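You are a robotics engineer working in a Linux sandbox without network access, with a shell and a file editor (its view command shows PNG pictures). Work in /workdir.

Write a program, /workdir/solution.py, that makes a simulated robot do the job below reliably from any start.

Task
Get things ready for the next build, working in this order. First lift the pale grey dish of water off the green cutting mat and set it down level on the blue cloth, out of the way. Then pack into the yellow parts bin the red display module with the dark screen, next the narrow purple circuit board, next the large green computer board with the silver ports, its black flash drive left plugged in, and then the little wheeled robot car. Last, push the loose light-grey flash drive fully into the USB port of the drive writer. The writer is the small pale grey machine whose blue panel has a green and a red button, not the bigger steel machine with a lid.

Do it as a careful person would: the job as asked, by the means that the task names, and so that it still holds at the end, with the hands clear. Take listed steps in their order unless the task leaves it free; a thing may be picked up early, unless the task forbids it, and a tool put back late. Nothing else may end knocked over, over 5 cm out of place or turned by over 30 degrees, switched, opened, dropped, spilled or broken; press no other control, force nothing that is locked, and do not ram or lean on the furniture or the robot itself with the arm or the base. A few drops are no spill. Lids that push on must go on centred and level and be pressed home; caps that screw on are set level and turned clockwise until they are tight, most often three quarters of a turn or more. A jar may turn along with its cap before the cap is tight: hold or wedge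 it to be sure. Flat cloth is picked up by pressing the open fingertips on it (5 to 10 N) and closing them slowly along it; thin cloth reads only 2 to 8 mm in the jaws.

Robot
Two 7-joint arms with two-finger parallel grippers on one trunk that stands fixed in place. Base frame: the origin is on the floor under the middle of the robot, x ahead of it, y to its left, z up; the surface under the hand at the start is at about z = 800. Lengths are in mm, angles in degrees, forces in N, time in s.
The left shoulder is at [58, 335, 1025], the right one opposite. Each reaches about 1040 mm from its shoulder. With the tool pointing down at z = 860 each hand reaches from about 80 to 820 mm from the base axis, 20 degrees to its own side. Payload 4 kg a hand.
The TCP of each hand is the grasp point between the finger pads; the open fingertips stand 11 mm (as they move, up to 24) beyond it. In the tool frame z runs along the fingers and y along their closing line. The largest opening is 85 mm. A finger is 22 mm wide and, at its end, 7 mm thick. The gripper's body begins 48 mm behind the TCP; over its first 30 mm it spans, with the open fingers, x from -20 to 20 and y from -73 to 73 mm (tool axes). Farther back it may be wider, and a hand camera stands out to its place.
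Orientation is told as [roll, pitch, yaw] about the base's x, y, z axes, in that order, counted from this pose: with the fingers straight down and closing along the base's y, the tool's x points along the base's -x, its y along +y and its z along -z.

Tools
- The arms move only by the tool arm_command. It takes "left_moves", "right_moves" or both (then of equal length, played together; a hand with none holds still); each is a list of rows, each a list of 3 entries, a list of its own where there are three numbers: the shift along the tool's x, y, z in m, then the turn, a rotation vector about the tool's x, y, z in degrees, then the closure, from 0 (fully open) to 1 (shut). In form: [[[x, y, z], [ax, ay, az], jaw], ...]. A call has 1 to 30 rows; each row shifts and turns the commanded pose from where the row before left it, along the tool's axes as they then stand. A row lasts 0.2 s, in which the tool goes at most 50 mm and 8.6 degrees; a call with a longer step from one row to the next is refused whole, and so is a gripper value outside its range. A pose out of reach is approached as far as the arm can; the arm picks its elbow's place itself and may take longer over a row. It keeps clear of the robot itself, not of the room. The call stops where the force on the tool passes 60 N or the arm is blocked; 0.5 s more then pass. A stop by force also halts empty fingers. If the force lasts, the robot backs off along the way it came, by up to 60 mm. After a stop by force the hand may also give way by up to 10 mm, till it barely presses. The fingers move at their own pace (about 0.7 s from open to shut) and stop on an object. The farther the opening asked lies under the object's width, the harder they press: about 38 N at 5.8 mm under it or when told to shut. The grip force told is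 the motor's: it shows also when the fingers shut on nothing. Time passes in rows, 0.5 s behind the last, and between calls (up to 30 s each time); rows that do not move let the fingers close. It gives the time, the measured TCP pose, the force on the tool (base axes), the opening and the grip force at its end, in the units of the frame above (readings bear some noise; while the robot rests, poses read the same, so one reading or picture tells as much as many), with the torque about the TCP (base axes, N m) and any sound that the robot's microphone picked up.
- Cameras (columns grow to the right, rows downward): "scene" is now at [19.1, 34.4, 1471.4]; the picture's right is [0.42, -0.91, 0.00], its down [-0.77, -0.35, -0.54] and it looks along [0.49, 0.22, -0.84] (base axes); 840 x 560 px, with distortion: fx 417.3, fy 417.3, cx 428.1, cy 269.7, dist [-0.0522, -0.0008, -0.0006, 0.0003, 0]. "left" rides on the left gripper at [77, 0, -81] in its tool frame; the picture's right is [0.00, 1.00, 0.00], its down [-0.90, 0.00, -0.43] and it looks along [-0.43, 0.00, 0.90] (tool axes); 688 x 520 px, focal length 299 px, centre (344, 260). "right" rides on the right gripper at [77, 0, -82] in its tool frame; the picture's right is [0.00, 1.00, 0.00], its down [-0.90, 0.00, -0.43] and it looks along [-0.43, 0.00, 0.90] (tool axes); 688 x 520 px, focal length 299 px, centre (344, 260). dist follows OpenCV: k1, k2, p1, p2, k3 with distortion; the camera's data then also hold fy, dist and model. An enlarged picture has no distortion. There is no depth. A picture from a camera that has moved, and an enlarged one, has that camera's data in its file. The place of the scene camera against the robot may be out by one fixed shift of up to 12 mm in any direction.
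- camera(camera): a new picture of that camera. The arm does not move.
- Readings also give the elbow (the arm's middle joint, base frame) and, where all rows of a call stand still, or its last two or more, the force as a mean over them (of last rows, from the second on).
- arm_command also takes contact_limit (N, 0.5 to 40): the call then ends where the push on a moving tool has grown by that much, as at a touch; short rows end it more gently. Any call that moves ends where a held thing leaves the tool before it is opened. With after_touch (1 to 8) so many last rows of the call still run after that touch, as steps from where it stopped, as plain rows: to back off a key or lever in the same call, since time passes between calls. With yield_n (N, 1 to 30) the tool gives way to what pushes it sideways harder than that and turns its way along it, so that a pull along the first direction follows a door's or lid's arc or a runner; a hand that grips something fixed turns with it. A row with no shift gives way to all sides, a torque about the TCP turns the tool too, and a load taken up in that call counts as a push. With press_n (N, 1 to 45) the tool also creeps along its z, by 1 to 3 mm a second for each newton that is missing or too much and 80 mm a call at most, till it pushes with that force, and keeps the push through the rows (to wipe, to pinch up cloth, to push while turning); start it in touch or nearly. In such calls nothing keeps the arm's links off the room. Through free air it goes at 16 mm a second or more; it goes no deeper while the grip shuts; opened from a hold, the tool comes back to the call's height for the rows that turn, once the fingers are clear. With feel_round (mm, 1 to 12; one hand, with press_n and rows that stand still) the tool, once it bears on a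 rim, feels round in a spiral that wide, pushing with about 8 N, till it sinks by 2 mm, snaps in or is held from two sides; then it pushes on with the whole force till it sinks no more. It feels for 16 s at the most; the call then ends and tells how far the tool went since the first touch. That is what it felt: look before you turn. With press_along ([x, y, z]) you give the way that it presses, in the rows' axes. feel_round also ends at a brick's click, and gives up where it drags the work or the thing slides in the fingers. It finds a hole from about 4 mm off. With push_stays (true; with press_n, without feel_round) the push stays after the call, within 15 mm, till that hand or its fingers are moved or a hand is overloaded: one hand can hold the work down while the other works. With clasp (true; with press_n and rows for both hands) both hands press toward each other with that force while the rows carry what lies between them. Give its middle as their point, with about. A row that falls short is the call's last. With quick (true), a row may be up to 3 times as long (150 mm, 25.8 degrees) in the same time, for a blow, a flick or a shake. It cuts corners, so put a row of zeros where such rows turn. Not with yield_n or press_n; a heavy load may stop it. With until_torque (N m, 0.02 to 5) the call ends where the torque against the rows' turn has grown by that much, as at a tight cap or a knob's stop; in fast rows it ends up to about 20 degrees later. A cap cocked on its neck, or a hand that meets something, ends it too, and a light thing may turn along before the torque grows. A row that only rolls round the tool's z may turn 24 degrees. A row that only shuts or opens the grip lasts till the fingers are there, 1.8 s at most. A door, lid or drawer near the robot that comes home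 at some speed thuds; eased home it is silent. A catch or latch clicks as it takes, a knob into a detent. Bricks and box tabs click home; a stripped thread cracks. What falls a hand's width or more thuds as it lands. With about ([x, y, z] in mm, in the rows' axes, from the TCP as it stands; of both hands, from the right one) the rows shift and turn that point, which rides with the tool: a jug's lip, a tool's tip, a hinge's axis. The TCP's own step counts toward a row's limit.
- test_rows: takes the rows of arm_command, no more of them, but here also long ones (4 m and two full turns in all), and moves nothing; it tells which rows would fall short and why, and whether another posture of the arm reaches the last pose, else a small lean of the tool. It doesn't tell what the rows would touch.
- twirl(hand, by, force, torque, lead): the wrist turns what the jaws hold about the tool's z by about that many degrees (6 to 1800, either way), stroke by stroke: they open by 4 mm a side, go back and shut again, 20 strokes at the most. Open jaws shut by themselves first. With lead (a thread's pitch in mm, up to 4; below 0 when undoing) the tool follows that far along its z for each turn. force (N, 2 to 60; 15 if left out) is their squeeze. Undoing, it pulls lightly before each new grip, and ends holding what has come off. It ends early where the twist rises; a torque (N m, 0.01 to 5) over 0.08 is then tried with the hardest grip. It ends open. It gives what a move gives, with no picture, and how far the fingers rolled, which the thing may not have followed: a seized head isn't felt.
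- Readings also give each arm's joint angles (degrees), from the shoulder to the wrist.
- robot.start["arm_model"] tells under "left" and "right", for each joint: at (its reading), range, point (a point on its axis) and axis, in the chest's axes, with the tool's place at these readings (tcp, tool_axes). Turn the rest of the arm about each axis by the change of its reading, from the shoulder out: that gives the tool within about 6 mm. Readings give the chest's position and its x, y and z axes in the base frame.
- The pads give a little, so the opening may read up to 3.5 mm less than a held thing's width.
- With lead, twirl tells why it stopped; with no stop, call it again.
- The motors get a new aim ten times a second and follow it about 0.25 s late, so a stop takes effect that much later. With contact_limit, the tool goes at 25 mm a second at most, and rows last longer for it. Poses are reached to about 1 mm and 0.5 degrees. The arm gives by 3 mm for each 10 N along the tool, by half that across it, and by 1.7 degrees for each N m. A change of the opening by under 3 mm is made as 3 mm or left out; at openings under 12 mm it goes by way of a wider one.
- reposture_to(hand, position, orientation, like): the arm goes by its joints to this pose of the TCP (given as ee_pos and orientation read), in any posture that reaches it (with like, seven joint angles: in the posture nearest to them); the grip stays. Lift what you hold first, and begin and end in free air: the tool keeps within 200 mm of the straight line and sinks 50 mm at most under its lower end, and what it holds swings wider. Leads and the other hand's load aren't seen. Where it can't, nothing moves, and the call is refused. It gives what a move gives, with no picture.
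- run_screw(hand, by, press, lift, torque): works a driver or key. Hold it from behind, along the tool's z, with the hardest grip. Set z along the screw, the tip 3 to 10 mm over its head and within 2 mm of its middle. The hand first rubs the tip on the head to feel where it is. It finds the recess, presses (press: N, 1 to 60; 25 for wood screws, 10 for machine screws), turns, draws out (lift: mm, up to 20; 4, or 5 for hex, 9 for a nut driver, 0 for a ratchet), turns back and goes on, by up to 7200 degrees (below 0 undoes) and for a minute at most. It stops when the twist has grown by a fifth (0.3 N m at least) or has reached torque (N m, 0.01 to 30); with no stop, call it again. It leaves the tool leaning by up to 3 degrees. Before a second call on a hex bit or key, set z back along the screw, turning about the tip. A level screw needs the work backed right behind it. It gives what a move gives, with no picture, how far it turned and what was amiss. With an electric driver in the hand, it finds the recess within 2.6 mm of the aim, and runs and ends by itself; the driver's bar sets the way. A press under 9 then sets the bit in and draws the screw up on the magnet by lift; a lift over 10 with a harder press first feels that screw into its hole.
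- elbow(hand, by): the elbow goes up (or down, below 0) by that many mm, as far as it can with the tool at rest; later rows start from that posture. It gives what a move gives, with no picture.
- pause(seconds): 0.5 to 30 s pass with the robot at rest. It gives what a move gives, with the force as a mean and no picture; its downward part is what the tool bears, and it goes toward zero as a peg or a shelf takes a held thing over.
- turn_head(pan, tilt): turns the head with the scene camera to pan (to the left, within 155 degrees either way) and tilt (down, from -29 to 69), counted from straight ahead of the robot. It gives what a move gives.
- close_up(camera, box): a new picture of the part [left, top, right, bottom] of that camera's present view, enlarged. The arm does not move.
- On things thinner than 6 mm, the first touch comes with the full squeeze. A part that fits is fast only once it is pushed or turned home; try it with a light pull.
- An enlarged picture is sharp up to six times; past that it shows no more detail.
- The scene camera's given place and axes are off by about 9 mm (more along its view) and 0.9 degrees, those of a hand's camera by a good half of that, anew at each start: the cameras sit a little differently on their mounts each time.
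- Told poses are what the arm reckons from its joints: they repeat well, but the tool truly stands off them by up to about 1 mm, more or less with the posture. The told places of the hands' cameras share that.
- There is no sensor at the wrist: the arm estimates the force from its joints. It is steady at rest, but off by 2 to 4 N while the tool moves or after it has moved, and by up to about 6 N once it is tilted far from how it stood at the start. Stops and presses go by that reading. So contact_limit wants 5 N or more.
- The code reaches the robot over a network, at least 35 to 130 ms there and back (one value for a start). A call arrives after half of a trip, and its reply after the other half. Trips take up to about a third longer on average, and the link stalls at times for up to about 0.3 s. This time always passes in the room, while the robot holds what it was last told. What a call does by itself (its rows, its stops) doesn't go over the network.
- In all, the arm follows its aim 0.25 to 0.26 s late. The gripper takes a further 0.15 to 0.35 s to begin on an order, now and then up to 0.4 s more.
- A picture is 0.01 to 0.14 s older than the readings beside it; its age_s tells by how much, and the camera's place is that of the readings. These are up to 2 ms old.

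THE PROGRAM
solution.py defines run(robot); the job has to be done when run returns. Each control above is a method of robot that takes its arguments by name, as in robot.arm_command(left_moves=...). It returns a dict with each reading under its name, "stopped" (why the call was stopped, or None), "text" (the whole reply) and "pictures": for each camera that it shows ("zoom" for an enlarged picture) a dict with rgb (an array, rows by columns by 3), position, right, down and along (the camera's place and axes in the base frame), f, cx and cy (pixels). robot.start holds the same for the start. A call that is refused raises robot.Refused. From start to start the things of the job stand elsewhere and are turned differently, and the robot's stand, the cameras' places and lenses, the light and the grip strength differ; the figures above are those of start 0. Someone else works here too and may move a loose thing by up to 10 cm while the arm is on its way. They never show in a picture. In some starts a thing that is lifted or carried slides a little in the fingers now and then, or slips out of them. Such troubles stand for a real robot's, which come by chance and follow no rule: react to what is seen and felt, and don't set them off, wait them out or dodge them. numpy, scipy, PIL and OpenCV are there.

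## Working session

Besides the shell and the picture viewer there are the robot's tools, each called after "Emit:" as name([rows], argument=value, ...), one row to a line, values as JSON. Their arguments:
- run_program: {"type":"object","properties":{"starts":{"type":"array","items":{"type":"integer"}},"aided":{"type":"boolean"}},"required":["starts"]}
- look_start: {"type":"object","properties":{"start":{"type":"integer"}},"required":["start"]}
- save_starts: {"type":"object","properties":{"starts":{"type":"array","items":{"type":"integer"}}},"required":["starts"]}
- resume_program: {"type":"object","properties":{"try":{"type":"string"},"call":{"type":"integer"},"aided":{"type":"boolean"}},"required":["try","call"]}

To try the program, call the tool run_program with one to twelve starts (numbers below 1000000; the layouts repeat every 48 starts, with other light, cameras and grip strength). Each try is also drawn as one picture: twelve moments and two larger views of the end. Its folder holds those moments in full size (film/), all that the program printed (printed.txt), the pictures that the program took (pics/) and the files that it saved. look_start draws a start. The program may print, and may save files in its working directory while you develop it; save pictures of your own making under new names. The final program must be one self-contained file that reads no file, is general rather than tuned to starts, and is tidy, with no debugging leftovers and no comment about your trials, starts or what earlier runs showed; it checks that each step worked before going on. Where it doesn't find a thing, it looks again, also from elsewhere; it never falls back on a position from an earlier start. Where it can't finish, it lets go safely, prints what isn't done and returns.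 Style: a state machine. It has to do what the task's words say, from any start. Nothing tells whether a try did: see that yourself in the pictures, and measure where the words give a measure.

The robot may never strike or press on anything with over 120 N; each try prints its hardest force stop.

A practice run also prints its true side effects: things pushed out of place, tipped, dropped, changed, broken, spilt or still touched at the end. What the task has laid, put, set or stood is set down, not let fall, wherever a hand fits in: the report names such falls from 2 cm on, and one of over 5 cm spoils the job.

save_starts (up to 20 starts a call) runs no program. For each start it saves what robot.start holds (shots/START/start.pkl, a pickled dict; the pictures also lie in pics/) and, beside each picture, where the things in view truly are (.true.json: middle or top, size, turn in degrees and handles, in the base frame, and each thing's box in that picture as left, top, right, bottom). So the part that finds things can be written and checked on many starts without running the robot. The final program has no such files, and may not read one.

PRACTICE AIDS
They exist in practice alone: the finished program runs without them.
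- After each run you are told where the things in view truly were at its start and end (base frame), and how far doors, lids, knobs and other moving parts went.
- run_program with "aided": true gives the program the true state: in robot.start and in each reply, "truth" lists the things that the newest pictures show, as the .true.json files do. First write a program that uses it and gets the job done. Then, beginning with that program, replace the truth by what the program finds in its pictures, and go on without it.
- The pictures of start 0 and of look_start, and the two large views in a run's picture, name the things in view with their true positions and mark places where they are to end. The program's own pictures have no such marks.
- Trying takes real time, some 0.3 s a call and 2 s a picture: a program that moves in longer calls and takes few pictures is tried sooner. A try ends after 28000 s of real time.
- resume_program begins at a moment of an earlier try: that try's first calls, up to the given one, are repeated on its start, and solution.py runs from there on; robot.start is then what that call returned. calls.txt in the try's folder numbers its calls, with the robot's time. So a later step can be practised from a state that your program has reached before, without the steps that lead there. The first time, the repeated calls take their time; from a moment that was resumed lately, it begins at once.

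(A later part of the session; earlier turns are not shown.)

```bash
cd /workdir && cat src/a_base.py src/b_arm.py
```

```text
import collections
import functools
import itertools
import types

import cv2
import numpy as np
from scipy.optimize import least_squares
from scipy.spatial.transform import Rotation

BENCH = 800.0
UP = np.array([0.0, 0.0, 1.0])
FINGERS_DOWN = np.diag([-1.0, 1.0, -1.0])


class Trouble(Exception):
    """A step did not go as planned; the state machine decides what comes next."""


# ---------------------------------------------------------------- poses (4 x 4 matrices)

def pose(position=(0, 0, 0), axes=np.eye(3)):
    result = np.eye(4)
    result[:3, :3] = axes
    result[:3, 3] = position
    return result


def turn(vector):
    """Rotation matrix of a rotation vector in degrees."""
    return Rotation.from_rotvec(vector, degrees=True).as_matrix()


def turn_between(a, b):
    """Rotation vector in degrees, in a's own axes, that leads from pose a to pose b."""
    return Rotation.from_matrix(a[:3, :3].T @ b[:3, :3]).as_rotvec(degrees=True)


def upright(x, y, z, yaw):
    return pose((x, y, z), turn((0, 0, yaw)))


def heading(p):
    return np.degrees(np.arctan2(p[1, 0], p[0, 0]))


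def apply(p, points):
    return np.asarray(points, float) @ p[:3, :3].T + p[:3, 3]


def inverse(p):
    return pose(-p[:3, :3].T @ p[:3, 3], p[:3, :3].T)


def shifted(p, offset):
    """The pose moved along the base axes."""
    return pose(p[:3, 3] + offset, p[:3, :3])


def nudged(p, delta):
    """The pose moved along and turned about its own axes by a six-vector."""
    return p @ pose(delta[:3], turn(delta[3:]))


def distance(a, b):
    return np.linalg.norm(a[:3, 3] - b[:3, 3])


def angle(a, b):
    return np.linalg.norm(turn_between(a, b))


def unit(vector):
    return vector / np.linalg.norm(vector, axis=-1, keepdims=True)


def tool_axes(yaw, lean=0.0, toward=0.0):
    """Fingers down, turned by yaw, then leaned so that they point toward a compass direction."""
    hinge = np.array([np.sin(np.radians(toward)), -np.cos(np.radians(toward)), 0.0])
    return turn(lean * hinge) @ turn((0, 0, yaw)) @ FINGERS_DOWN


def blend(a, b, step, step_deg, long_way=False):
    """Evenly spaced poses on the straight way from a (left out) to b."""
    rotation = turn_between(a, b)
    size = np.linalg.norm(rotation)
    if long_way and size > 1:
        rotation *= (size - 360) / size
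    count = int(max(1, np.ceil(distance(a, b) / step), np.ceil(np.linalg.norm(rotation) / step_deg)))
    return [pose(a[:3, 3] + t * (b[:3, 3] - a[:3, 3]), a[:3, :3] @ turn(t * rotation))
            for t in np.arange(1, count + 1) / count]


# ---------------------------------------------------------------- pictures

class View:
    """One picture with its camera; `correction` mends the camera's told pose."""

    def __init__(self, picture, correction=np.eye(4)):
        self.rgb = np.asarray(picture["rgb"])
        axes = np.column_stack([picture["right"], picture["down"], picture["along"]])
        self.told = pose(picture["position"], Rotation.from_matrix(axes).as_matrix())
        self.pose = self.told @ correction
        self.focal = np.array([picture["f"], picture.get("fy", picture["f"])])
        self.centre = np.array([picture["cx"], picture["cy"]]) - 0.5
        self.dist = np.array(picture.get("dist", np.zeros(5)), float)
        self.screens = []

    def tones(self):
        return tones(cv2.GaussianBlur(self.rgb, (0, 0), 0.6))

    def project(self, points):
        local = apply(inverse(self.pose), points)
        depth = np.maximum(local[..., 2], 1e-3)
        x, y = np.clip(local[..., 0] / depth, -2, 2), np.clip(local[..., 1] / depth, -2, 2)
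        k1, k2, p1, p2, k3 = self.dist
        r = x * x + y * y
        radial = 1 + r * (k1 + r * (k2 + r * k3))
        bent = np.stack([x * radial + 2 * p1 * x * y + p2 * (r + 2 * x * x),
                         y * radial + p1 * (r + 2 * y * y) + 2 * p2 * x * y], axis=-1)
        return bent * self.focal + self.centre

    def rays(self, pixels):
        flat = (np.asarray(pixels, float).reshape(-1, 1, 2) - self.centre) / self.focal
        flat = cv2.undistortPoints(flat, np.eye(3), self.dist).reshape(-1, 2)
        return unit(np.column_stack([flat, np.ones(len(flat))])) @ self.pose[:3, :3].T

    def at_height(self, pixels, z):
        """Where the rays through these pixels meet the level plane at height z."""
        rays = self.rays(pixels)
        return self.pose[:3, 3] + rays * ((z - self.pose[2, 3]) / np.minimum(rays[:, 2:], -1e-3))

    def holds(self, pixels, margin=1):
        size = np.array(self.rgb.shape[1::-1])
        return np.all((pixels >= margin) & (pixels <= size - 1 - margin), axis=-1)

    def shows(self, points):
        """Which points are in the picture and not behind one of the blocks listed as screens."""
        seen = self.holds(self.project(points), 3)
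        for block in self.screens:
            seen &= ~block.crossed(self.pose[:3, 3], points)
        return seen

    def flatten(self, frame, half, scale):
        """The picture laid onto the x-y plane of a frame (columns along x, rows along y)."""
        xs, ys = (np.arange(-h, h + 1e-6, 1 / scale) for h in np.broadcast_to(half, 2))
        grid = np.stack([*np.meshgrid(xs, ys), np.zeros((len(ys), len(xs)))], axis=-1)
        pixels = self.project(apply(frame, grid)).astype(np.float32)
        source = self.rgb
        surplus = self.focal[0] / distance(self.pose, frame) / scale
        if surplus > 1.5:
            source = cv2.GaussianBlur(source, (0, 0), 0.4 * surplus)
        flat = cv2.remap(source, pixels[..., 0], pixels[..., 1], cv2.INTER_LINEAR)
        return flat, self.holds(pixels)


def crossing(origins, rays, seen):
    """Least-squares meeting points of rays (views x points x 3), and each ray's miss as seen from 250 mm."""
    across = (np.eye(3) - rays[..., :, None] * rays[..., None, :]) * seen[..., None, None]
    pull = np.einsum("vpij,vj->pi", across, origins)
    points = np.linalg.solve(across.sum(axis=0) + 1e-9 * np.eye(3), pull[..., None])[..., 0]
    return points, 250 * np.einsum("vpij,vpj->vpi", across, unit(points - origins[:, None]))


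def shared_marks(views, frame, half=230, scale=1.2):
    """Rays, in each camera's own axes, to marks on the bench that several views show."""
    sift = cv2.SIFT_create(1500, contrastThreshold=0.015)
    found = []
    for view in views:
        flat, inside = view.flatten(frame, half, scale)
        inside = cv2.erode(inside.astype(np.uint8), np.ones((15, 15), np.uint8))
        keys, codes = sift.detectAndCompute(cv2.cvtColor(flat, cv2.COLOR_RGB2GRAY), inside)
        if len(keys) < 20:
            raise Trouble("a picture shows too little of the bench")
        found.append((np.array([key.pt for key in keys]) / scale - half, codes))
    first, first_codes = found[0]
    rays = np.zeros((len(views), len(first), 3))
    seen = np.zeros((len(views), len(first)), bool)
    for k, (view, (places, codes)) in enumerate(zip(views, found)):
        unlike = np.sqrt(np.maximum((first_codes ** 2).sum(1)[:, None] + (codes ** 2).sum(1)
                                    - 2 * first_codes @ codes.T, 0))
        unlike[np.linalg.norm(first[:, None] - places, axis=2) > 45] = 1e4
        best = np.argsort(unlike, axis=1)[:, :2]
        nearest, second = np.take_along_axis(unlike, best, axis=1).T
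        seen[k] = nearest < np.minimum(0.72 * second, 300)
        points = apply(frame, np.column_stack([places[best[:, 0]], np.zeros(len(first))]))
        rays[k] = unit(apply(inverse(view.pose), points))
    keep = seen.sum(axis=0) >= min(3, len(views))
    return rays[:, keep], seen[:, keep]


def calibrate(views, overview, frame):
    """Corrections of the hand camera's and the head camera's mounts under which all their views agree."""
    rays, seen = shared_marks([*views, overview], frame)

    def misses(delta):
        cameras = np.array([nudged(view.told, delta[:6]) for view in views] + [nudged(overview.told, delta[6:])])
        world = np.einsum("vij,vpj->vpi", cameras[:, :3, :3], rays)
        return crossing(cameras[:, :3, 3], world, seen)[1]

    delta = np.zeros(12)
    firmness = np.repeat([0.05, 0.5, 0.03, 0.4], 3)
    for limit in (5.0, 2.5, 1.5):
        if seen.shape[1] < 25 or seen[-1].sum() < 8:
            raise Trouble("too few marks to calibrate the cameras")
        delta = least_squares(lambda d: np.r_[misses(d)[seen].ravel(), d * firmness],
                              delta, loss="soft_l1", f_scale=limit / 4).x
        good = np.linalg.norm(misses(delta), axis=2).max(axis=0) < limit
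        rays, seen = rays[:, good], seen[:, good]
    return nudged(np.eye(4), delta[:6]), nudged(np.eye(4), delta[6:])

# ---------------------------------------------------------------- the arm's kinematics

class Chain:
    """Joint model of one arm, used to foresee reach, joint limits and where the links go."""

    def __init__(self, model, chest):
        self.at = np.array(model["at"])
        self.limits = np.array(model["range"])
        self.points = apply(chest, model["point"])
        self.axes = unit(np.array(model["axis"]) @ chest[:3, :3].T)
        axes = Rotation.from_matrix(np.array(model["tool_axes"]).T).as_matrix()
        self.tool = chest @ pose(model["tcp"], axes)
        self.shoulder = self.points[1]
        self.hand_length = np.linalg.norm(self.points[5] - self.tool[:3, 3])
        self.span = np.linalg.norm(np.diff(self.points[1:6:2], axis=0), axis=1).sum()

    def forward(self, joints):
        """Tool pose, and a point on and the direction of each joint axis."""
        moved, points, axes = np.eye(4), [], []
        for point, axis, spin in zip(self.points, self.axes, turn(self.axes * (joints - self.at)[:, None])):
            points.append(apply(moved, point))
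            axes.append(moved[:3, :3] @ axis)
            moved = moved @ pose(point - spin @ point, spin)
        return moved @ self.tool, np.array(points), np.array(axes)

    def track(self, joints, target, rounds=2, raise_elbow=0.0):
        """Smallest joint change that brings the tool to a nearby target."""
        for _ in range(rounds):
            tool, points, axes = self.forward(joints)
            jacobian = np.vstack([np.cross(axes, tool[:3, 3] - points).T / 300, axes.T])
            error = np.r_[(target[:3, 3] - tool[:3, 3]) / 300,
                          tool[:3, :3] @ np.radians(turn_between(tool, target))]
            solver = jacobian.T @ np.linalg.inv(jacobian @ jacobian.T + 2e-4 * np.eye(6))
            wish = np.r_[np.cross(axes[:3], points[3] - points[:3])[:, 2], np.zeros(4)] * raise_elbow / 400
            change = solver @ error + wish - solver @ jacobian @ wish
            joints = joints + np.degrees(change / max(1.0, np.abs(change).max() / 0.5))
        return joints

    def slack(self, target):
        """How many mm the arm is short of being stretched out, with the tool at this pose."""
        wrist = target[:3, 3] - self.hand_length * target[:3, 2]
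        return self.span - np.linalg.norm(wrist - self.shoulder)

    def leeway(self, joints):
        """Degrees to the nearest joint limit; the elbow's stretch is judged by slack instead."""
        room = np.minimum(joints - self.limits[:, 0], self.limits[:, 1] - joints)
        room[[0, 2, 4, 6]] -= 12
        room[3] = self.limits[3, 1] - joints[3]
        return room.min()

    def posture(self, target):
        """Joint angles for a tool pose with the elbow up, or None where there are none."""
        if self.slack(target) < 4:
            return None
        joints = self.track(np.array([0.0, 35, 0, 70, 0, 70, 0]), target, 12)
        joints = self.track(self.track(joints, target, 12, raise_elbow=0.8), target)
        options = []
        for flip_shoulder, flip_wrist in itertools.product((0, 1), repeat=2):
            option = joints + 180 * np.array([flip_shoulder, 0, flip_shoulder, 0, flip_wrist, 0, flip_wrist])
            option[[1, 5]] *= [1 - 2 * flip_shoulder, 1 - 2 * flip_wrist]
            options.append((option + 180) % 360 - 180)
        joints = max(options, key=lambda q: 3 * min(self.leeway(q), 15) - 0.1 * np.abs(q[[0, 2, 4]]).sum())
        tool = self.forward(joints)[0]
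        reached = distance(tool, target) < 3 and angle(tool, target) < 1
        return joints if reached and self.leeway(joints) > 0 else None


# ---------------------------------------------------------------- the robot

class Link:
    """The robot, and the newest readings it gave."""

    def __init__(self, robot):
        self.robot = robot
        self.start = robot.start
        self.readings = dict(robot.start)

    def call(self, name, **arguments):
        try:
            reply = getattr(self.robot, name)(**arguments)
        except self.robot.Refused as refusal:
            raise Trouble(f"{name} was refused: {refusal}") from refusal
        self.readings.update(reply)
        return reply


class Camera:
    def __init__(self, link, name):
        self.link, self.name = link, name
        self.correction = np.eye(4)
        self.last = View(link.start["pictures"][name])

    def picture(self):
        self.last = View(self.link.call("camera", camera=self.name)["pictures"][self.name], self.correction)
        return self.last

    def close_up(self, points):
        """An enlarged picture of the part of the view that holds these points."""
        size = np.array(self.last.rgb.shape[1::-1])
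        pixels = self.last.project(points)
        low, high = np.clip(pixels.min(axis=0), 0, size), np.clip(pixels.max(axis=0), 0, size)
        half = size / 2 * np.clip(((high - low) / size).max(), 1 / 6, 0.95)
        middle = np.clip((low + high) / 2, half, size - half)
        box = [int(round(v)) for v in (*(middle - half), *(middle + half))]
        return View(self.link.call("close_up", camera=self.name, box=box)["pictures"]["zoom"], self.correction)


class Arm:
    def __init__(self, link, side):
        self.link, self.side = link, side
        self.sign = 1 if side == "left" else -1
        chest = pose(link.readings["chest position"], np.array(link.readings["chest axes"]).T)
        self.chain = Chain(link.readings["arm_model"][side], chest)
        self.camera = Camera(link, side)
        self.mount = inverse(self.pose) @ self.camera.last.told
        self.closure = 0.0

    def read(self, name):
        return np.array(self.link.readings[f"{self.side}_{name}"], float)

    @property
    def pose(self):
        axes = Rotation.from_euler("xyz", self.read("orientation"), degrees=True).as_matrix()
        return pose(self.read("ee_pos"), axes @ FINGERS_DOWN)

    @property
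    def joints(self):
        return self.read("joint angles")

    @property
    def width(self):
        return float(self.read("gripper_width"))

    def send(self, rows, **options):
        """Play rows of (shift in mm, turn in degrees); tells why they were stopped, if they were."""
        rows = [[[float(v) / 1000 for v in shift], [float(v) for v in spin], self.closure] for shift, spin in rows]
        for first in range(0, len(rows), 30):
            reply = self.link.call("arm_command", **{f"{self.side}_moves": rows[first:first + 30]}, **options)
            if reply["stopped"]:
                return reply["stopped"]
        return None

    def follow(self, poses, rest=2, **options):
        rows = [(apply(inverse(a), b[:3, 3]), turn_between(a, b)) for a, b in zip([self.pose, *poses], poses)]
        return self.send(rows + [(np.zeros(3), np.zeros(3))] * rest, **options)

    def line(self, target, step=40, step_deg=8, **options):
        return self.follow(blend(self.pose, target, step, step_deg), **options)

    def set_width(self, width):
        self.closure = float(np.clip(1 - width / 85, 0, 1))
        self.follow([], rest=4)
        return self.width

    def reposture(self, target, joints):
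        orientation = Rotation.from_matrix(target[:3, :3] @ FINGERS_DOWN).as_euler("xyz", degrees=True)
        return self.link.call("reposture_to", hand=self.side, position=target[:3, 3].tolist(),
                              orientation=orientation.tolist(), like=joints.tolist())["stopped"]

    def bulk(self):
        """Blocks round the hand and the links, for the other arm to keep clear of."""
        points = self.chain.forward(self.joints)[1][[1, 3, 5]]
        blocks = [Block(self.pose, (-20, 20), (-73, 73), (-100, 24)), Block(self.pose, (-53, 96), (-48, 48), (-320, -83))]
        for start, end in zip(points, points[1:]):
            axes = Rotation.align_vectors([end - start], [UP])[0].as_matrix()
            blocks.append(Block(pose(start, axes), (0, 0), (0, 0), (-40, np.linalg.norm(end - start) + 40), rounding=52))
        return blocks

    def facing(self, point, axes, span):
        """The tool pose with these axes whose camera looks straight at a point from a distance."""
        return pose(point - axes @ apply(self.mount, (0, 0, span)), axes)

    def close_up(self, points):
        self.camera.last.pose = self.pose @ self.mount @ self.camera.correction
        return self.camera.close_up(points)
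```

```bash
cd /workdir && cat src/c_space.py src/d_sight.py
```

```text
# ---------------------------------------------------------------- free space

class Block:
    """A box given by its bounds in a frame; `rounding` widens it like a cylinder about its z."""

    def __init__(self, frame, xs, ys, zs, rounding=0.0):
        bounds = np.sort([xs, ys, zs], axis=1)
        self.pose = frame @ pose(bounds.mean(axis=1))
        self.half = np.diff(bounds, axis=1)[:, 0] / 2
        self.rounding = rounding

    def gaps(self, points):
        """Signed distances of points from the block."""
        out = np.abs(apply(inverse(self.pose), points)) - self.half
        level = np.linalg.norm(np.maximum(out[..., :2], 0), axis=-1) + np.minimum(out[..., :2].max(axis=-1), 0)
        level, tall = level - self.rounding, out[..., 2]
        return np.hypot(np.maximum(level, 0), np.maximum(tall, 0)) + np.minimum(np.maximum(level, tall), 0)

    def crossed(self, origin, points):
        """Which of the straight lines from the origin to the points pass through the block."""
        start = apply(inverse(self.pose), origin)
        way = apply(inverse(self.pose), points) - start
        half = self.half + [self.rounding + 1, self.rounding + 1, 1]
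        bounds = np.sort([(side * half - start) / np.where(way == 0, 1e-9, way) for side in (-1, 1)], axis=0)
        return np.maximum(bounds[0].max(axis=1), 0) < np.minimum(bounds[1].min(axis=1), 1)

    def outline(self, spacing):
        """Points along the block's edges."""
        if self.rounding:
            around = np.linspace(0, 2 * np.pi, 16, endpoint=False)
            heights = np.linspace(-self.half[2], self.half[2], int(self.half[2] / spacing) + 2)
            return apply(self.pose, [(self.rounding * np.cos(a), self.rounding * np.sin(a), z)
                                     for a in around for z in heights])
        points = []
        for axis in range(3):
            ticks = [(-h, h) for h in self.half]
            ticks[axis] = np.linspace(-self.half[axis], self.half[axis], int(2 * self.half[axis] / spacing) + 2)
            points.extend(itertools.product(*ticks))
        return apply(self.pose, np.unique(points, axis=0))


def fingertip(width):
    """How far the fingertips stand beyond the TCP at an opening."""
    return float(np.interp(width, [0, 17, 34, 59, 72, 85], [24, 23.8, 22.7, 18.8, 15.5, 11]))


def hand_blocks(width, frame=np.eye(4)):
    """The gripper with its cameras, at an opening; the two pads come first."""
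    tip, inner = fingertip(width), width / 2
    blocks = [Block(frame, (-11, 11), (s * inner, s * (inner + 7)), (tip - 38, tip)) for s in (1, -1)]
    for s in (1, -1):
        low, high = np.array([s * (inner + 24), tip - 55]), np.array([s * (56 + 0.05 * width), -64 - 0.32 * width])
        link = frame @ pose((0, *low), turn((np.degrees(np.arctan2(low[0] - high[0], high[1] - low[1])), 0, 0)))
        blocks += [Block(frame, (-9, 9), (s * (inner + 7), s * (inner + 13)), (tip - 46, tip - 6)),
                   Block(frame, (-19, 19), (s * inner, s * (inner + 22)), (tip - 75, tip - 44)),
                   Block(link, (-14, 14), (-6, 6), (-6, np.linalg.norm(high - low) + 6))]
    camera = frame @ pose((77, 0, -84), turn((0, -25.5, 0)))
    return blocks + [Block(frame, (-20, 20), (-42, 42), (-105, -50)),
                     Block(frame, (-53, -30), (-15, 15), (-122, -83)),
                     Block(camera, (-13, 13), (-14, 14), (-29, -4)),
                     Block(frame, (37, 70), (-6, 6), (-128, -103)),
                     Block(frame, (30, 78), (-48, 48), (-168, -136)),
                     Block(frame, (0, 0), (0, 0), (-250, -100), rounding=38)]


def outline(blocks, spacing):
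    return np.vstack([block.outline(spacing) for block in blocks])


def gap(blocks, points):
    return min((block.gaps(points).min() for block in blocks), default=np.inf)


class Pilot:
    """Takes one arm from pose to pose by routes that were checked against the room."""

    LINK_RADIUS = 52

    def __init__(self, arm, room):
        self.arm, self.room = arm, room
        self.load = np.zeros((0, 3))

    def body(self):
        return np.vstack([outline(hand_blocks(self.arm.width), 25), self.load])

    def clearance(self, joints, body, blocks):
        tool, points, _ = self.arm.chain.forward(joints)
        links = np.vstack([np.linspace(points[3], points[5], 8), np.linspace(points[5], points[6], 4)[1:-1]])
        return min(gap(blocks, apply(tool, body)), gap(blocks, links) - self.LINK_RADIUS)

    def rehearse(self, joints, poses, body=None, blocks=(), margin=0.0):
        """The joints at the end of these poses, or None where the arm would fall short or come too near."""
        chain = self.arm.chain
        least = min(-3.0, chain.leeway(joints) - 1)
        for target in poses:
            joints = chain.track(joints, target, 3)
            tool = chain.forward(joints)[0]
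            if distance(tool, target) > 4 or angle(tool, target) > 2 or chain.leeway(joints) < least:
                return None
            if blocks and self.clearance(joints, body, blocks) < margin:
                return None
        return joints

    def stage(self, axes):
        """A pose with these axes in the open, in front of the arm's shoulder."""
        wrist = np.array([330.0, self.arm.sign * 300, 1100 - 260 * min(axes[2, 2], 0)])
        return pose(wrist + self.arm.chain.hand_length * axes[:, 2], axes)

    def routes(self, start, goal):
        """Lists of waypoints, the plainest first."""
        yield [goal]
        top = max(start[2, 3], goal[2, 3])
        for back, rise in ((0, 0), (0, 50), (60, 30), (60, 100), (0, 130), (130, 60), (130, 160), (220, 180)):
            over = [shifted(p, (0, 0, top + rise - p[2, 3])) for p in (start, goal)]
            for p in over:
                p[:3, 3] += back * np.clip(p[0, 3] / 300 - 1, 0, 1) * unit((self.arm.chain.shoulder - p[:3, 3]) * [1, 1, 0])
            yield [*over, goal]
        for rise in (40, 120):
            yield [shifted(start, rise * UP), self.stage(start[:3, :3]), self.stage(goal[:3, :3]),
                   shifted(goal, rise * UP), goal]

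    def route(self, joints, start, goal, step=40, step_deg=8):
        """Row poses of a clear way from start to goal and the joints at its end, or None."""
        body, blocks = self.body(), self.room.obstacles(self.arm)
        final = self.arm.chain.posture(goal)
        if final is None:
            return None
        margin = min(18, min(self.clearance(q, body, blocks) for q in (joints, final)) - 2)
        for waypoints in self.routes(start, goal):
            for long_way in (False, True):
                poses = [p for a, b in zip([start, *waypoints], waypoints) for p in blend(a, b, step, step_deg, long_way)]
                end = self.rehearse(joints, poses, body, blocks, margin)
                if end is not None:
                    return poses, end
        return None

    def unwind(self, goal):
        """Go by the joints, in the open, into the posture from which the goal is reached."""
        arm = self.arm
        joints = arm.chain.posture(goal)
        if joints is None:
            raise Trouble(f"a pose is out of the {arm.side} arm's reach")
        stage = self.stage(goal[:3, :3])
        back = self.route(joints, goal, stage)
        joints = back[1] if back else arm.chain.posture(stage)
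        away = self.route(arm.joints, arm.pose, self.stage(arm.pose[:3, :3]))
        if away:
            arm.follow(away[0])
        if joints is None or arm.reposture(stage, joints):
            raise Trouble(f"the {arm.side} arm cannot change its posture")

    def go(self, goal, step=40, step_deg=8):
        arm = self.arm
        for attempt in range(3):
            way = self.route(arm.joints, arm.pose, goal, step, step_deg)
            if way is None or (attempt == 2 and distance(arm.pose, goal) > 4):
                self.unwind(goal)
                way = self.route(arm.joints, arm.pose, goal, step, step_deg)
            if way is None:
                break
            stopped = arm.follow(way[0])
            if stopped:
                raise Trouble(f"the {arm.side} arm was stopped on its way: {stopped}")
            if distance(arm.pose, goal) < 4 and angle(arm.pose, goal) < 2:
                return
        raise Trouble(f"the {arm.side} arm finds no clear way")

    def usable(self, target, margin=12):
        joints = self.arm.chain.posture(target)
        return joints is not None and self.clearance(joints, self.body(), self.room.obstacles(self.arm)) >= margin

    def park(self):
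        self.go(pose((270, self.arm.sign * 540, 1090), tool_axes(180)))



# ---------------------------------------------------------------- finding known shapes in pictures

class Face:
    """A level, rounded rectangle of one colour, as the top of a part that stands on the thing."""

    def __init__(self, xs, ys, z, colour, radius=0.0, corners=None, edges=True):
        self.z, self.colour, self.edges = z, colour, edges
        if corners is None:
            arc = np.radians(np.linspace(0, 90, 6 if radius else 1))
            pivots = [(xs[1] - radius, ys[1] - radius), (xs[0] + radius, ys[1] - radius),
                      (xs[0] + radius, ys[0] + radius), (xs[1] - radius, ys[0] + radius)]
            corners = [(x + radius * np.cos(a), y + radius * np.sin(a))
                       for k, (x, y) in enumerate(pivots) for a in arc + k * np.pi / 2]
        self.corners = np.array(corners, float)

    def border(self, spacing):
        """Evenly spaced points round the face, and the border's direction at each."""
        loop = np.vstack([self.corners, self.corners[:1]])
        run = np.r_[0, np.cumsum(np.linalg.norm(np.diff(loop, axis=0), axis=1))]
        count = max(8, int(run[-1] / spacing))
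        marks = (np.arange(count) + 0.5) * run[-1] / count
        behind, points, ahead = (np.column_stack([np.interp(marks + d, run, loop[:, 0]),
                                                  np.interp(marks + d, run, loop[:, 1]), np.full(count, self.z)])
                                 for d in (-0.05, 0, 0.05))
        return points, unit(ahead - behind)


def disc(x, y, radius, z, colour):
    return Face((x - radius, x + radius), (y - radius, y + radius), z, colour, radius)


def sample(image, pixels):
    pixels = np.ascontiguousarray(pixels, np.float32).reshape(len(pixels), -1, 2)
    return cv2.remap(image, pixels[..., 0], pixels[..., 1], cv2.INTER_LINEAR, borderMode=cv2.BORDER_REPLICATE)


def tones(rgb):
    """Colour values on a scale on which an edge counts alike in light and in shade."""
    return 40 * np.log(np.asarray(rgb, np.float32) + 30)


def edge_field(image):
    """Edge directions as doubled-angle vectors, of length near one wherever there is a clear edge."""
    smooth = cv2.GaussianBlur(tones(image), (0, 0), 0.9)
    gx, gy = (cv2.Sobel(smooth, -1, *order, scale=1 / 8) for order in ((1, 0), (0, 1)))
    xx, yy, xy = (gx * gx).sum(axis=2), (gy * gy).sum(axis=2), (gx * gy).sum(axis=2)
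    return np.dstack([xx - yy, 2 * xy]) / (xx + yy + 9)[..., None]


class Shape:
    """How a thing looks from above: faces in its own frame, whose origin is the middle of its underside."""

    def __init__(self, faces, grain, slope=0.0, lines=()):
        self.grain, self.slope = grain, slope
        self.radius = max(np.linalg.norm(face.corners, axis=1).max() for face in faces)
        size = int(4 * self.radius) + 9
        self.owner = np.full((size, size), -1, np.int32)
        for k, face in enumerate(faces):
            cv2.fillPoly(self.owner, [np.round(16 * (2 * face.corners + size // 2)).astype(np.int32)], k, shift=4)
        self.tops = np.array([face.z for face in faces] + [-99.0])
        borders = [face.border(1.5 * grain) for face in faces if face.edges]
        for start, end in np.array(lines, float).reshape(-1, 2, 3):
            points = np.linspace(start, end, int(np.linalg.norm(end - start) / grain / 1.5) + 2)
            borders.append((points, np.tile(unit(end - start), (len(points), 1))))
        self.points, self.tangents = (self.tilted(np.vstack(part)) for part in zip(*borders))
        ticks = np.arange(-self.radius, self.radius, 2.3 * grain)
        grid = np.array(list(itertools.product(ticks, ticks)))
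        owners = self.owner_at(grid)
        inside = np.array([k >= 0 and faces[k].colour is not None for k in owners])
        self.spots = self.tilted(np.column_stack([grid, self.tops[owners]])[inside])
        self.colours = np.array([faces[k].colour for k in owners[inside]], float)
        self.weights = np.bincount(owners[inside])[owners[inside]] ** -0.6
        self.level = np.median(self.points[:, 2])

    def tilted(self, points):
        return points + self.slope * points[:, :1] * UP

    def owner_at(self, points):
        size = len(self.owner)
        cells = np.clip(np.round(2 * points[..., :2] + size // 2).astype(int), 0, size - 1)
        return self.owner[cells[..., 1], cells[..., 0]]

    def exposed(self, points, eye):
        """Which points no higher part of the thing hides from an eye in the thing's frame."""
        way = points[:, None] + unit(eye - points)[:, None] * np.geomspace(2, 120, 14)[:, None]
        return np.all(self.tops[self.owner_at(way)] + self.slope * way[..., 0] < way[..., 2] + 0.3, axis=1)

    def shown(self, points, view, place):
        return self.exposed(points, apply(inverse(place), view.pose[:3, 3])) & view.shows(apply(place, points))

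    def likeness(self, view, place):
        """From 0 to 1, how well the colours in the picture suit the thing at this pose."""
        seen = self.shown(self.spots, view, place)
        if seen.sum() < 0.1 * len(seen):
            return 0.0
        found = sample(view.rgb, view.project(apply(place, self.spots[seen])))[:, 0]
        off = np.log(found + 12.0) - np.log(self.colours[seen] + 12)
        light = off.mean(axis=1)
        tint = np.linalg.norm(off - light[:, None], axis=1)
        light -= np.clip(np.median(light), -0.6, 0.5)
        return np.average(np.exp(-(tint / 0.3) ** 2 - (light / 0.7) ** 2), weights=self.weights[seen])

    def guesses(self, view, frame, half, turns=180, count=40):
        """Poses in the plane of a frame at which the picture's edges run like the thing's, with a rating."""
        margin = self.radius + 20 * self.grain
        half = self.grain * np.ceil((np.broadcast_to(half, 2) + margin) / self.grain)
        flat, inside = view.flatten(frame @ pose((0, 0, self.level)), half, 1 / self.grain)
        field = edge_field(flat) * cv2.erode(inside.astype(np.uint8), np.ones((5, 5), np.uint8))[..., None]
        middle = int(margin / self.grain) - 1
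        step = np.degrees(1.8 * self.grain / self.radius)
        best, best_yaw = -1.0, 0.0
        for yaw in np.linspace(-turns, turns, int(2 * turns / step) + 2):
            eye = apply(inverse(frame @ upright(0, 0, 0, yaw)), view.pose[:3, 3])
            seen = self.exposed(self.points, eye)
            points, spin = self.points[seen], turn((0, 0, yaw))
            points = points + (self.level - points[:, 2:]) * (eye - points) / (eye[2] - points[:, 2:])
            cells = np.clip(np.round(points @ spin.T / self.grain).astype(int) + middle, 0, 2 * middle)
            along = self.tangents[seen] @ spin.T
            stencil = np.zeros((2 * middle + 1, 2 * middle + 1, 2), np.float32)
            np.add.at(stencil, (cells[:, 1], cells[:, 0]),
                      np.column_stack([along[:, 1] ** 2 - along[:, 0] ** 2, -2 * along[:, 0] * along[:, 1]]))
            score = cv2.matchTemplate(field, stencil / len(points), cv2.TM_CCORR)
            best, best_yaw = np.maximum(score, best), np.where(score > best, yaw, best_yaw)
        rows, columns = np.nonzero(best == cv2.dilate(best, np.ones((5, 5), np.uint8)))
        found = []
        for k in np.argsort(-best[rows, columns])[:count]:
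            x, y = (np.array([columns[k], rows[k]]) + middle) * self.grain - half
            for flip in (0, 180) if turns == 180 else (0,):
                place = frame @ upright(x, y, 0, best_yaw[rows[k], columns[k]] + flip)
                found.append((best[rows[k], columns[k]] * self.likeness(view, place), place))
        return [place for _, place in sorted(found, key=lambda pair: -pair[0])]

    def edges_near(self, view, place, reach):
        """For the thing's visible border points: the nearest clear edge across each, in pixels."""
        seen = self.shown(self.points, view, place)
        points = apply(place, self.points[seen])
        pixels = view.project(points)
        along = unit(view.project(points + 0.1 * self.tangents[seen] @ place[:3, :3].T) - pixels)
        across = along[:, ::-1] * [1, -1]
        scale = view.focal[0] / distance(view.pose, place)
        reach = max(1.5, reach * scale)
        offsets = np.linspace(-reach, reach, 25)
        width = max(0.7, 0.12 * self.grain * scale, reach / 8)
        profiles = [sum(sample(view.tones, (pixels + side * along)[:, None] + (offsets + d)[:, None] * across[:, None])
                        for side in np.array([-0.5, 0, 0.5]) * self.grain * scale) / 3 for d in (width, -width)]
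        strength = np.linalg.norm(profiles[0] - profiles[1], axis=2)
        peaks = (strength[:, 1:-1] >= strength[:, :-2]) & (strength[:, 1:-1] > strength[:, 2:])
        pick = 1 + np.argmax(peaks * strength[:, 1:-1] * np.exp(-(offsets[1:-1] / reach) ** 2), axis=1)
        before, top, after = (strength[np.arange(len(pick)), pick + d] for d in (-1, 0, 1))
        offset = offsets[pick] + (reach / 24) * np.clip((after - before) / (2 * top - before - after + 1e-6), -1, 1)
        weight = peaks.any(axis=1) * top ** 2 / (top ** 2 + 25)
        return self.points[seen], pixels + offset[:, None] * across, across / scale, weight, offset / scale

    def fit(self, views, place, play=(99, 99, 3, 0.3, 0.3, 99), reaches=(2.5, 1.5, 1.0, 0.7)):
        """The pose nearby that suits the edges best; `play` is how far each of its six parts may give."""
        start, delta = place, np.zeros(6)
        for reach in self.grain * np.array(reaches):
            found = [(view, *self.edges_near(view, place, reach)) for view in views
                     if self.shown(self.points, view, place).sum() > 8]
            for _ in range(3):
                normal, pull = np.diag(1 / np.square(play)), -delta / np.square(play)
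                for view, points, pixels, across, weight, _ in found:
                    misses = np.array([((view.project(apply(nudged(start, delta + d), points)) - pixels) * across).sum(1)
                                       for d in np.vstack([np.zeros(6), 0.01 * np.eye(6)])])
                    slopes = (misses[1:] - misses[0]) / 0.01
                    trust = weight / (1 + (misses[0] / (0.35 * reach)) ** 2) / self.grain ** 2
                    normal, pull = normal + (slopes * trust) @ slopes.T, pull - (slopes * trust) @ misses[0]
                delta = delta + np.linalg.solve(normal, pull)
            place = nudged(start, delta)
        return place

    def rating(self, view, place):
        """From 0 to 1, how well edges and colours together bear the pose out."""
        if self.shown(self.points, view, place).sum() < 0.2 * len(self.points):
            return 0.0
        *_, weight, offset = self.edges_near(view, place, 1.5 * self.grain)
        blur = np.hypot(0.5 * self.grain, 0.7 * distance(view.pose, place) / view.focal[0])
        return (weight * np.exp(-(offset / blur) ** 2)).mean() * np.sqrt(self.likeness(view, place))

    def find(self, view, frame, half, turns=180, **fitting):
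        """The best pose within `half` of the frame's origin, and its rating."""
        places = [self.fit([view], place, **fitting) for place in self.guesses(view, frame, half, turns)[:4]]
        return max(((place, self.rating(view, place)) for place in places), key=lambda pair: pair[1])
```

```bash
cd /workdir && cat src/e_shapes.py src/f_things.py src/g_hand.py
```

```text
# ---------------------------------------------------------------- how the things of the job look

SILVER, WHITE, BLACK = (165, 168, 165), (200, 208, 205), (50, 54, 54)

MAT = Shape([Face((-150, 150), (-225, 225), 3, (35, 80, 80), 8)], grain=4.0)

CLOTH = Shape([Face((-110, 110), (-109, 109), 2, (58, 80, 100))], grain=6.0)

DISH = Shape([Face((-42, 42), (-61.5, 61.5), 1, None, 13),
              Face((-42.7, 42.7), (-62.3, 62.3), 32, (165, 180, 190), 13),
              Face((-40.2, 40.2), (-59.8, 59.8), 31.9, (125, 138, 143), 10.5)], grain=1.5)

DISPLAY = Shape([Face((-43, 43), (-25, 25), 5.6, (170, 65, 80), 1),
                 Face((-36.3, 32.8), (-25, 25), 8.7, WHITE),
                 Face((-34.8, 26.2), (-22.5, 22.5), 8.7, (50, 66, 75)),
                 Face((26.2, 30), (-22.5, 22.5), 8.7, (62, 105, 200))], grain=1.0, slope=0.105)

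PURPLE_BOARD = Shape([Face(None, None, 10, (68, 70, 95), corners=[(-31.4, -14.2), (26.8, -14.2), (32.9, -8.5),
                                                                  (32.9, 8.5), (26.8, 14.2), (-31.4, 14.2)]),
                      Face((8, 22.8), (-8, 8), 12.2, SILVER, 2),
                      Face((-32.7, -25), (-9.6, -1.2), 13.1, SILVER),
                      Face((-31.3, -25.1), (1.5, 9.4), 14.6, WHITE),
                      Face((28.8, 31.3), (-3.2, 5.4), 11.2, (85, 115, 145)),
                      Face((-10.8, 0.8), (-6.8, 4.6), 10, None)], grain=0.8)

GREEN_BOARD = Shape([Face((-46.2, 40.6), (-28.4, 28.4), 2, (50, 90, 74), 3),
                     Face((-22.6, -8.2), (-2.9, 11.4), 6.6, SILVER),
                     Face((-4, 6), (-5.1, 12.9), 3, (71, 82, 85)),
                     Face((-20.2, -6.2), (-29.9, -20), 7.1, (120, 122, 115)),
                     Face((-38.6, -30.6), (-29.9, -22.1), 5.1, (120, 122, 115)),
                     Face((-39, 12.3), (22.7, 27.7), 6, BLACK, edges=False),
                     disc(-33.7, 15, 6.1, 5.1, SILVER),
                     Face((26.4, 43.8), (-24.5, -10.5), 17.5, SILVER),
                     Face((25.8, 43.5), (-6.1, 7.9), 17.8, SILVER),
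                     Face((22, 43.5), (10.6, 26.6), 16, SILVER),
                     Face((43.6, 77.3), (-7.6, 9.7), 16.8, (69, 75, 78), 5)], grain=1.0)

CAR = Shape([Face((-2.1, 51.5), (-28, 40), 19, (185, 205, 218), 2),
             Face((29, 48.8), (-8.1, 14.2), 29, (190, 75, 80)),
             *(Face((43, 52.5), ys, 28.5, (95, 140, 105)) for ys in ((-17.6, -8), (15.7, 25.2))),
             *(Face((-33.6, -21.5), ys, 21.6, WHITE) for ys in ((-50, -20.5), (21, 51))),
             *(Face((-46.5, -8.5), ys, 22, BLACK, edges=False) for ys in ((-62.5, -52.5), (52.5, 62.5))),
             *(disc(48.4, y, 4.4, 14.5, SILVER) for y in (-53.5, 54.7))], grain=1.3)

DRIVE = Shape([Face((-23, 11), (-8.5, 8.5), 4.5, (36, 33, 33), 5, edges=False),
               Face((-16.3, 10.9), (-7.3, 7.3), 5.9, (138, 135, 133), 2.2),
               Face((11, 23), (-6, 6), 5.8, (125, 120, 108)),
               disc(-19.4, 0, 2, 6.2, None)], grain=0.7)

WRITER = Shape([Face((-65, 65), (-74, 74), 3, None, 6),
                Face((-65, 65), (-74, 10), 29.5, SILVER, 6),
                Face((-61.1, 61.1), (-69.5, 2.9), 31, (59, 91, 130), 4),
                Face((-0.2, 16.2), (-36.3, -22.7), 35, (67, 149, 97), 3),
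                Face((31.8, 48.4), (-36.3, -22.7), 35, (176, 78, 63), 3),
                Face((-46, -25.8), (-35.9, -23.7), 43, (115, 117, 115), 2.5),
                Face((-42.2, -29.6), (-32.3, -27.3), 43, (23, 25, 25)),
                Face((-64.5, 64.5), (4, 74), 78, WHITE)], grain=2.0)

BIN = Shape([Face((-68, 68), (-110.5, 110.5), 4, (125, 98, 24), edges=False)], grain=2.0, lines=[
    *([(s * x, -113, 125), (s * x, 113, 125)] for s in (-1, 1) for x in (72.5, 75)),
    *([(-70, y, z), (70, y, z)] for y, z in ((117.5, 125), (115, 125))),
    [(-62, -116.3, 65), (62, -116.3, 65)],
    *([(s * 63, -117.5, 125), end] for s in (-1, 1) for end in ((s * 71, -117.5, 125), (s * 63, -116.3, 65)))])


# ---------------------------------------------------------------- the things and the room

FLOOR, RIM = 4.0, 125.0
Grip = collections.namedtuple("Grip", "pose width opening")


def grip(x, y, lowest, width, opening, yaw, tilt=0):
    """A hold from above in a thing's frame; tilt raises the camera's side of the hand."""
    axes = turn((0, 0, yaw)) @ turn((0, tilt, 0)) @ FINGERS_DOWN
    tip = np.array([x, y, lowest + 8 * abs(np.sin(np.radians(tilt)))])
    return Grip(pose(tip - fingertip(width) * axes[:, 2], axes), width, opening)


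class Thing:
    """Something to be found: its look, its bulk, the ways to hold it and its last known pose."""

    def __init__(self, name, shape, solids=(), grips=(), berth=None, sure=0.4):
        self.name, self.shape, self.solids, self.grips, self.berth, self.sure = name, shape, solids, grips, berth, sure
        self.points = outline(self.blocks(np.eye(4)), 8) if solids else shape.points
        self.pose = None

    @property
    def tops(self):
        """Points on the upper side, for judging how near a finger may come."""
        return apply(self.pose, np.vstack([self.shape.points, self.shape.spots]))

    def blocks(self, place):
        return [Block(place, *bounds) for bounds in self.solids]


def bin_walls(place):
    """The bin's walls as blocks; the rear one is as thick as its ledge."""
    front = place @ pose((0, -110.5, FLOOR), turn((2.2, 0, 0)))
    walls = [Block(place, (-75, 75), (104, 118), (0, RIM)), Block(front, (-75, 75), (-6, 0), (0, 62))]
    for s in (-1, 1):
        side = place @ pose((s * 68, 0, FLOOR), turn((0, s * 2.2, 0)))
        walls += [Block(side, (0, s * 7), (-118, 118), (0, RIM - FLOOR)),
                  Block(front, (s * 63, s * 75), (-6, 0), (0, RIM - FLOOR))]
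    return walls


def make_things():
    """A berth is (place along the bin, roll of the hand away from the nearer end wall)."""
    return types.SimpleNamespace(
        mat=Thing("cutting mat", MAT, sure=0.3),
        cloth=Thing("blue cloth", CLOTH),
        bin=Thing("parts bin", BIN, [((-76, 76), (-118, 118), (0, RIM + 1))], sure=0.3),
        writer=Thing("drive writer", WRITER, [((-65, 65), (-74, 74), (0, 35)), ((-65, 65), (3, 74), (0, 78)),
                                              ((-46, -26), (-36, -24), (0, 43))], sure=0.38),
        dish=Thing("dish of water", DISH, [((-43, 43), (-62.5, 62.5), (0, 32))],
                   [grip(s * 41.5, 0, 13, 2.5, 24, yaw) for s in (-1, 1) for yaw in (90, -90)]),
        display=Thing("display module", DISPLAY, [((-43, 43), (-25, 25), (0, 12.5))],
                      [grip(x, 1, 5, 50, 56, yaw, tilt) for x in (12, 24, 26, 28, 30, 32) for yaw in (0, 180)
                       for tilt in (14, 22)], berth=(57, 18)),
        purple=Thing("purple circuit board", PURPLE_BOARD,
                     [((-33, 27), (-14.2, 14.2), (0, 14.6)), ((27, 33), (-11, 11), (0, 11))],
                     [grip(x, 0, 5.5, 28.4, 37, yaw, tilt) for x in (-10, 0, 10) for yaw in (0, 180)
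                      for tilt in (14, 22)], berth=(-81, -24)),
        green=Thing("green computer board", GREEN_BOARD,
                    [((-46.2, 40.6), (-28.4, 28.4), (0, 2)), ((-44, 22), (-30, 27.7), (0, 11)),
                     ((22, 44), (-24.5, 26.6), (0, 18)), ((44, 78), (-8, 10), (9, 18))],
                    [grip(34, 1, 4.5, 51, 62, yaw, tilt) for yaw in (0, 180) for tilt in (14, 22)], berth=(-16, 0)),
        car=Thing("robot car", CAR, [((-66, 54), (-50, 50), (8, 14)), ((0, 54), (-62, 62), (0, 14)),
                                     ((-46.5, -8.5), (-62.5, 62.5), (0, 38)), ((-2, 52), (-28, 40), (14, 30))],
                  [grip(x, 6, 14.5, 68, 78, yaw, tilt) for x in (12, 22) for yaw in (0, 180) for tilt in (0, 8)],
                  berth=(16, 0), sure=0.3),
        drive=Thing("flash drive", DRIVE, [((-23, 11), (-8.5, 8.5), (0, 7)), ((11, 23), (-6, 6), (1.2, 5.8))], sure=0.56))


class Room:
    """What the arms keep clear of. The bench's fixed furniture is placed by the cutting mat."""

    CLUTTER = 45.0

    def __init__(self, things):
        self.things = things
        self.arms = []

    def furniture(self):
        blocks = [Block(np.eye(4), (-300, 90), (-210, 210), (0, 1650))]
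        if self.things.mat.pose is None:
            return blocks + [Block(np.eye(4), (100, 1200), (-1200, 1200), (0, BENCH + 150))]
        mat = self.things.mat.pose
        return blocks + [Block(mat, (111, 111), (56, 56), (418, 600), rounding=48),
                         Block(mat, (165, 600), (-1000, 1000), (490, 600)),
                         Block(mat, (290, 600), (80, 1000), (0, 500)),
                         Block(mat, (175, 600), (-1000, -230), (0, 190)),
                         Block(mat, (170, 600), (190, 1000), (0, 190)),
                         Block(mat, (-130, 600), (330, 1000), (0, 130)),
                         Block(mat, (-40, 600), (-1000, -320), (0, 56))]

    def obstacles(self, arm):
        blocks = self.furniture() + [Block(np.eye(4), (100, 1200), (-1200, 1200), (0, BENCH + self.CLUTTER))]
        for thing in (self.things.bin, self.things.writer):
            if thing.pose is not None:
                blocks += thing.blocks(thing.pose)
        for other in self.arms:
            if other is not arm:
                blocks += other.bulk()
        return blocks


# ---------------------------------------------------------------- looking and handling

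def levelled(place):
    return upright(*place[:3, 3], heading(place))


def patch(centre, half):
    """Corners of a square patch of the bench, with room for what stands on it."""
    return np.array([(centre[0] + x, centre[1] + y, BENCH + z) for x in (-half, half) for y in (-half, half) for z in (0, 60)])


class Hand:
    """An arm with its pilot, and what it holds."""

    HOVER = 70.0
    CALIBRATION = [(0, 20, 0, 300, 0, 0), (0, 20, 0, 400, -40, 110), (-80, 20, 0, 260, -20, 0),
                   (-80, 35, -50, 330, 0, 0), (0, 40, 0, 300, 30, -60), (80, 30, 40, 280, 0, 30),
                   (80, 15, 0, 360, -60, 0), (0, 8, 0, 230, -20, 0)]

    def __init__(self, link, side, room):
        self.arm = Arm(link, side)
        self.pilot = Pilot(self.arm, room)
        self.room = room
        room.arms.append(self.arm)
        self.held = self.grip = None

    def tour(self, centre):
        """Pictures of one spot from many sides and distances."""
        arm, views = self.arm, []
        for yaw, lean, toward, span, dx, dy in self.CALIBRATION:
            axes = tool_axes(180 + arm.sign * yaw, lean, arm.sign * toward)
            target = arm.facing(centre + [dx, arm.sign * dy, 0], axes, span)
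            if self.pilot.usable(target):
                self.pilot.go(target)
                views.append(arm.camera.picture())
        if len(views) < 5:
            raise Trouble(f"the {arm.side} hand cannot look round the mat")
        return views

    def look(self, points):
        view = self.arm.close_up(points)
        view.screens = hand_blocks(self.arm.width, self.arm.pose)[:8]
        return view

    def look_from_above(self, points, span):
        """Go where the camera has these points in view, as steeply as the arm's reach allows."""
        centre = (points.min(axis=0) + points.max(axis=0)) / 2
        toward = np.degrees(np.arctan2(*(centre - self.arm.chain.shoulder)[1::-1]))
        for extra, lean in itertools.product((0, 80, 160), (25, 15, 35, 45, 55, 65, 0)):
            target = self.arm.facing(centre, tool_axes(180 + toward, lean, toward), span + extra)
            if self.pilot.usable(target):
                self.pilot.go(target)
                return self.look(points)
        raise Trouble(f"the {self.arm.side} hand cannot look there")

    def take_hold(self, thing, hold):
        self.held, self.grip = thing, hold
        self.pilot.load = apply(inverse(hold.pose), thing.points[::3])

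    def let_go(self, opening):
        self.arm.set_width(opening)
        self.held = self.grip = None
        self.pilot.load = np.zeros((0, 3))

    def check_hold(self):
        """Measure how the thing sits in the fingers now; tells how far it has shifted, in mm."""
        thing, arm = self.held, self.arm
        expected = arm.pose @ inverse(self.grip.pose)
        if arm.width > self.grip.width - 8:
            view = self.look(apply(expected, 1.25 * thing.points))
            place, rating = thing.shape.find(view, expected, 15, turns=15, play=(99, 99, 5, 3, 8, 99))
            if rating > 0.7 * thing.sure:
                thing.pose = place
                self.take_hold(thing, self.grip._replace(pose=inverse(place) @ arm.pose))
                return np.linalg.norm(apply(place, thing.points) - apply(expected, thing.points), axis=1).max()
        raise Trouble(f"the {thing.name} is not seen in the fingers")

    def lower(self, target, slow=12.0, limit=6.0):
        """Move to the target, creeping over the last stretch; tells how many mm short a touch ended it."""
        arm = self.arm
        length = distance(arm.pose, target)
        near = shifted(target, (arm.pose[:3, 3] - target[:3, 3]) * min(1.0, slow / max(length, 1e-6)))
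        rows = (blend(arm.pose, near, 5, 1) if length > slow else []) + blend(near, target, 1.5, 1)
        stopped = arm.follow(rows, contact_limit=limit)
        return max(distance(arm.pose, target), 0.01) if stopped else 0.0

    def rise(self, height, step=15):
        target = shifted(self.arm.pose, height * UP)
        self.arm.follow(blend(self.arm.pose, shifted(self.arm.pose, min(height, 12) * UP), 4, 1)
                        + blend(shifted(self.arm.pose, min(height, 12) * UP), target, step, 1))
```

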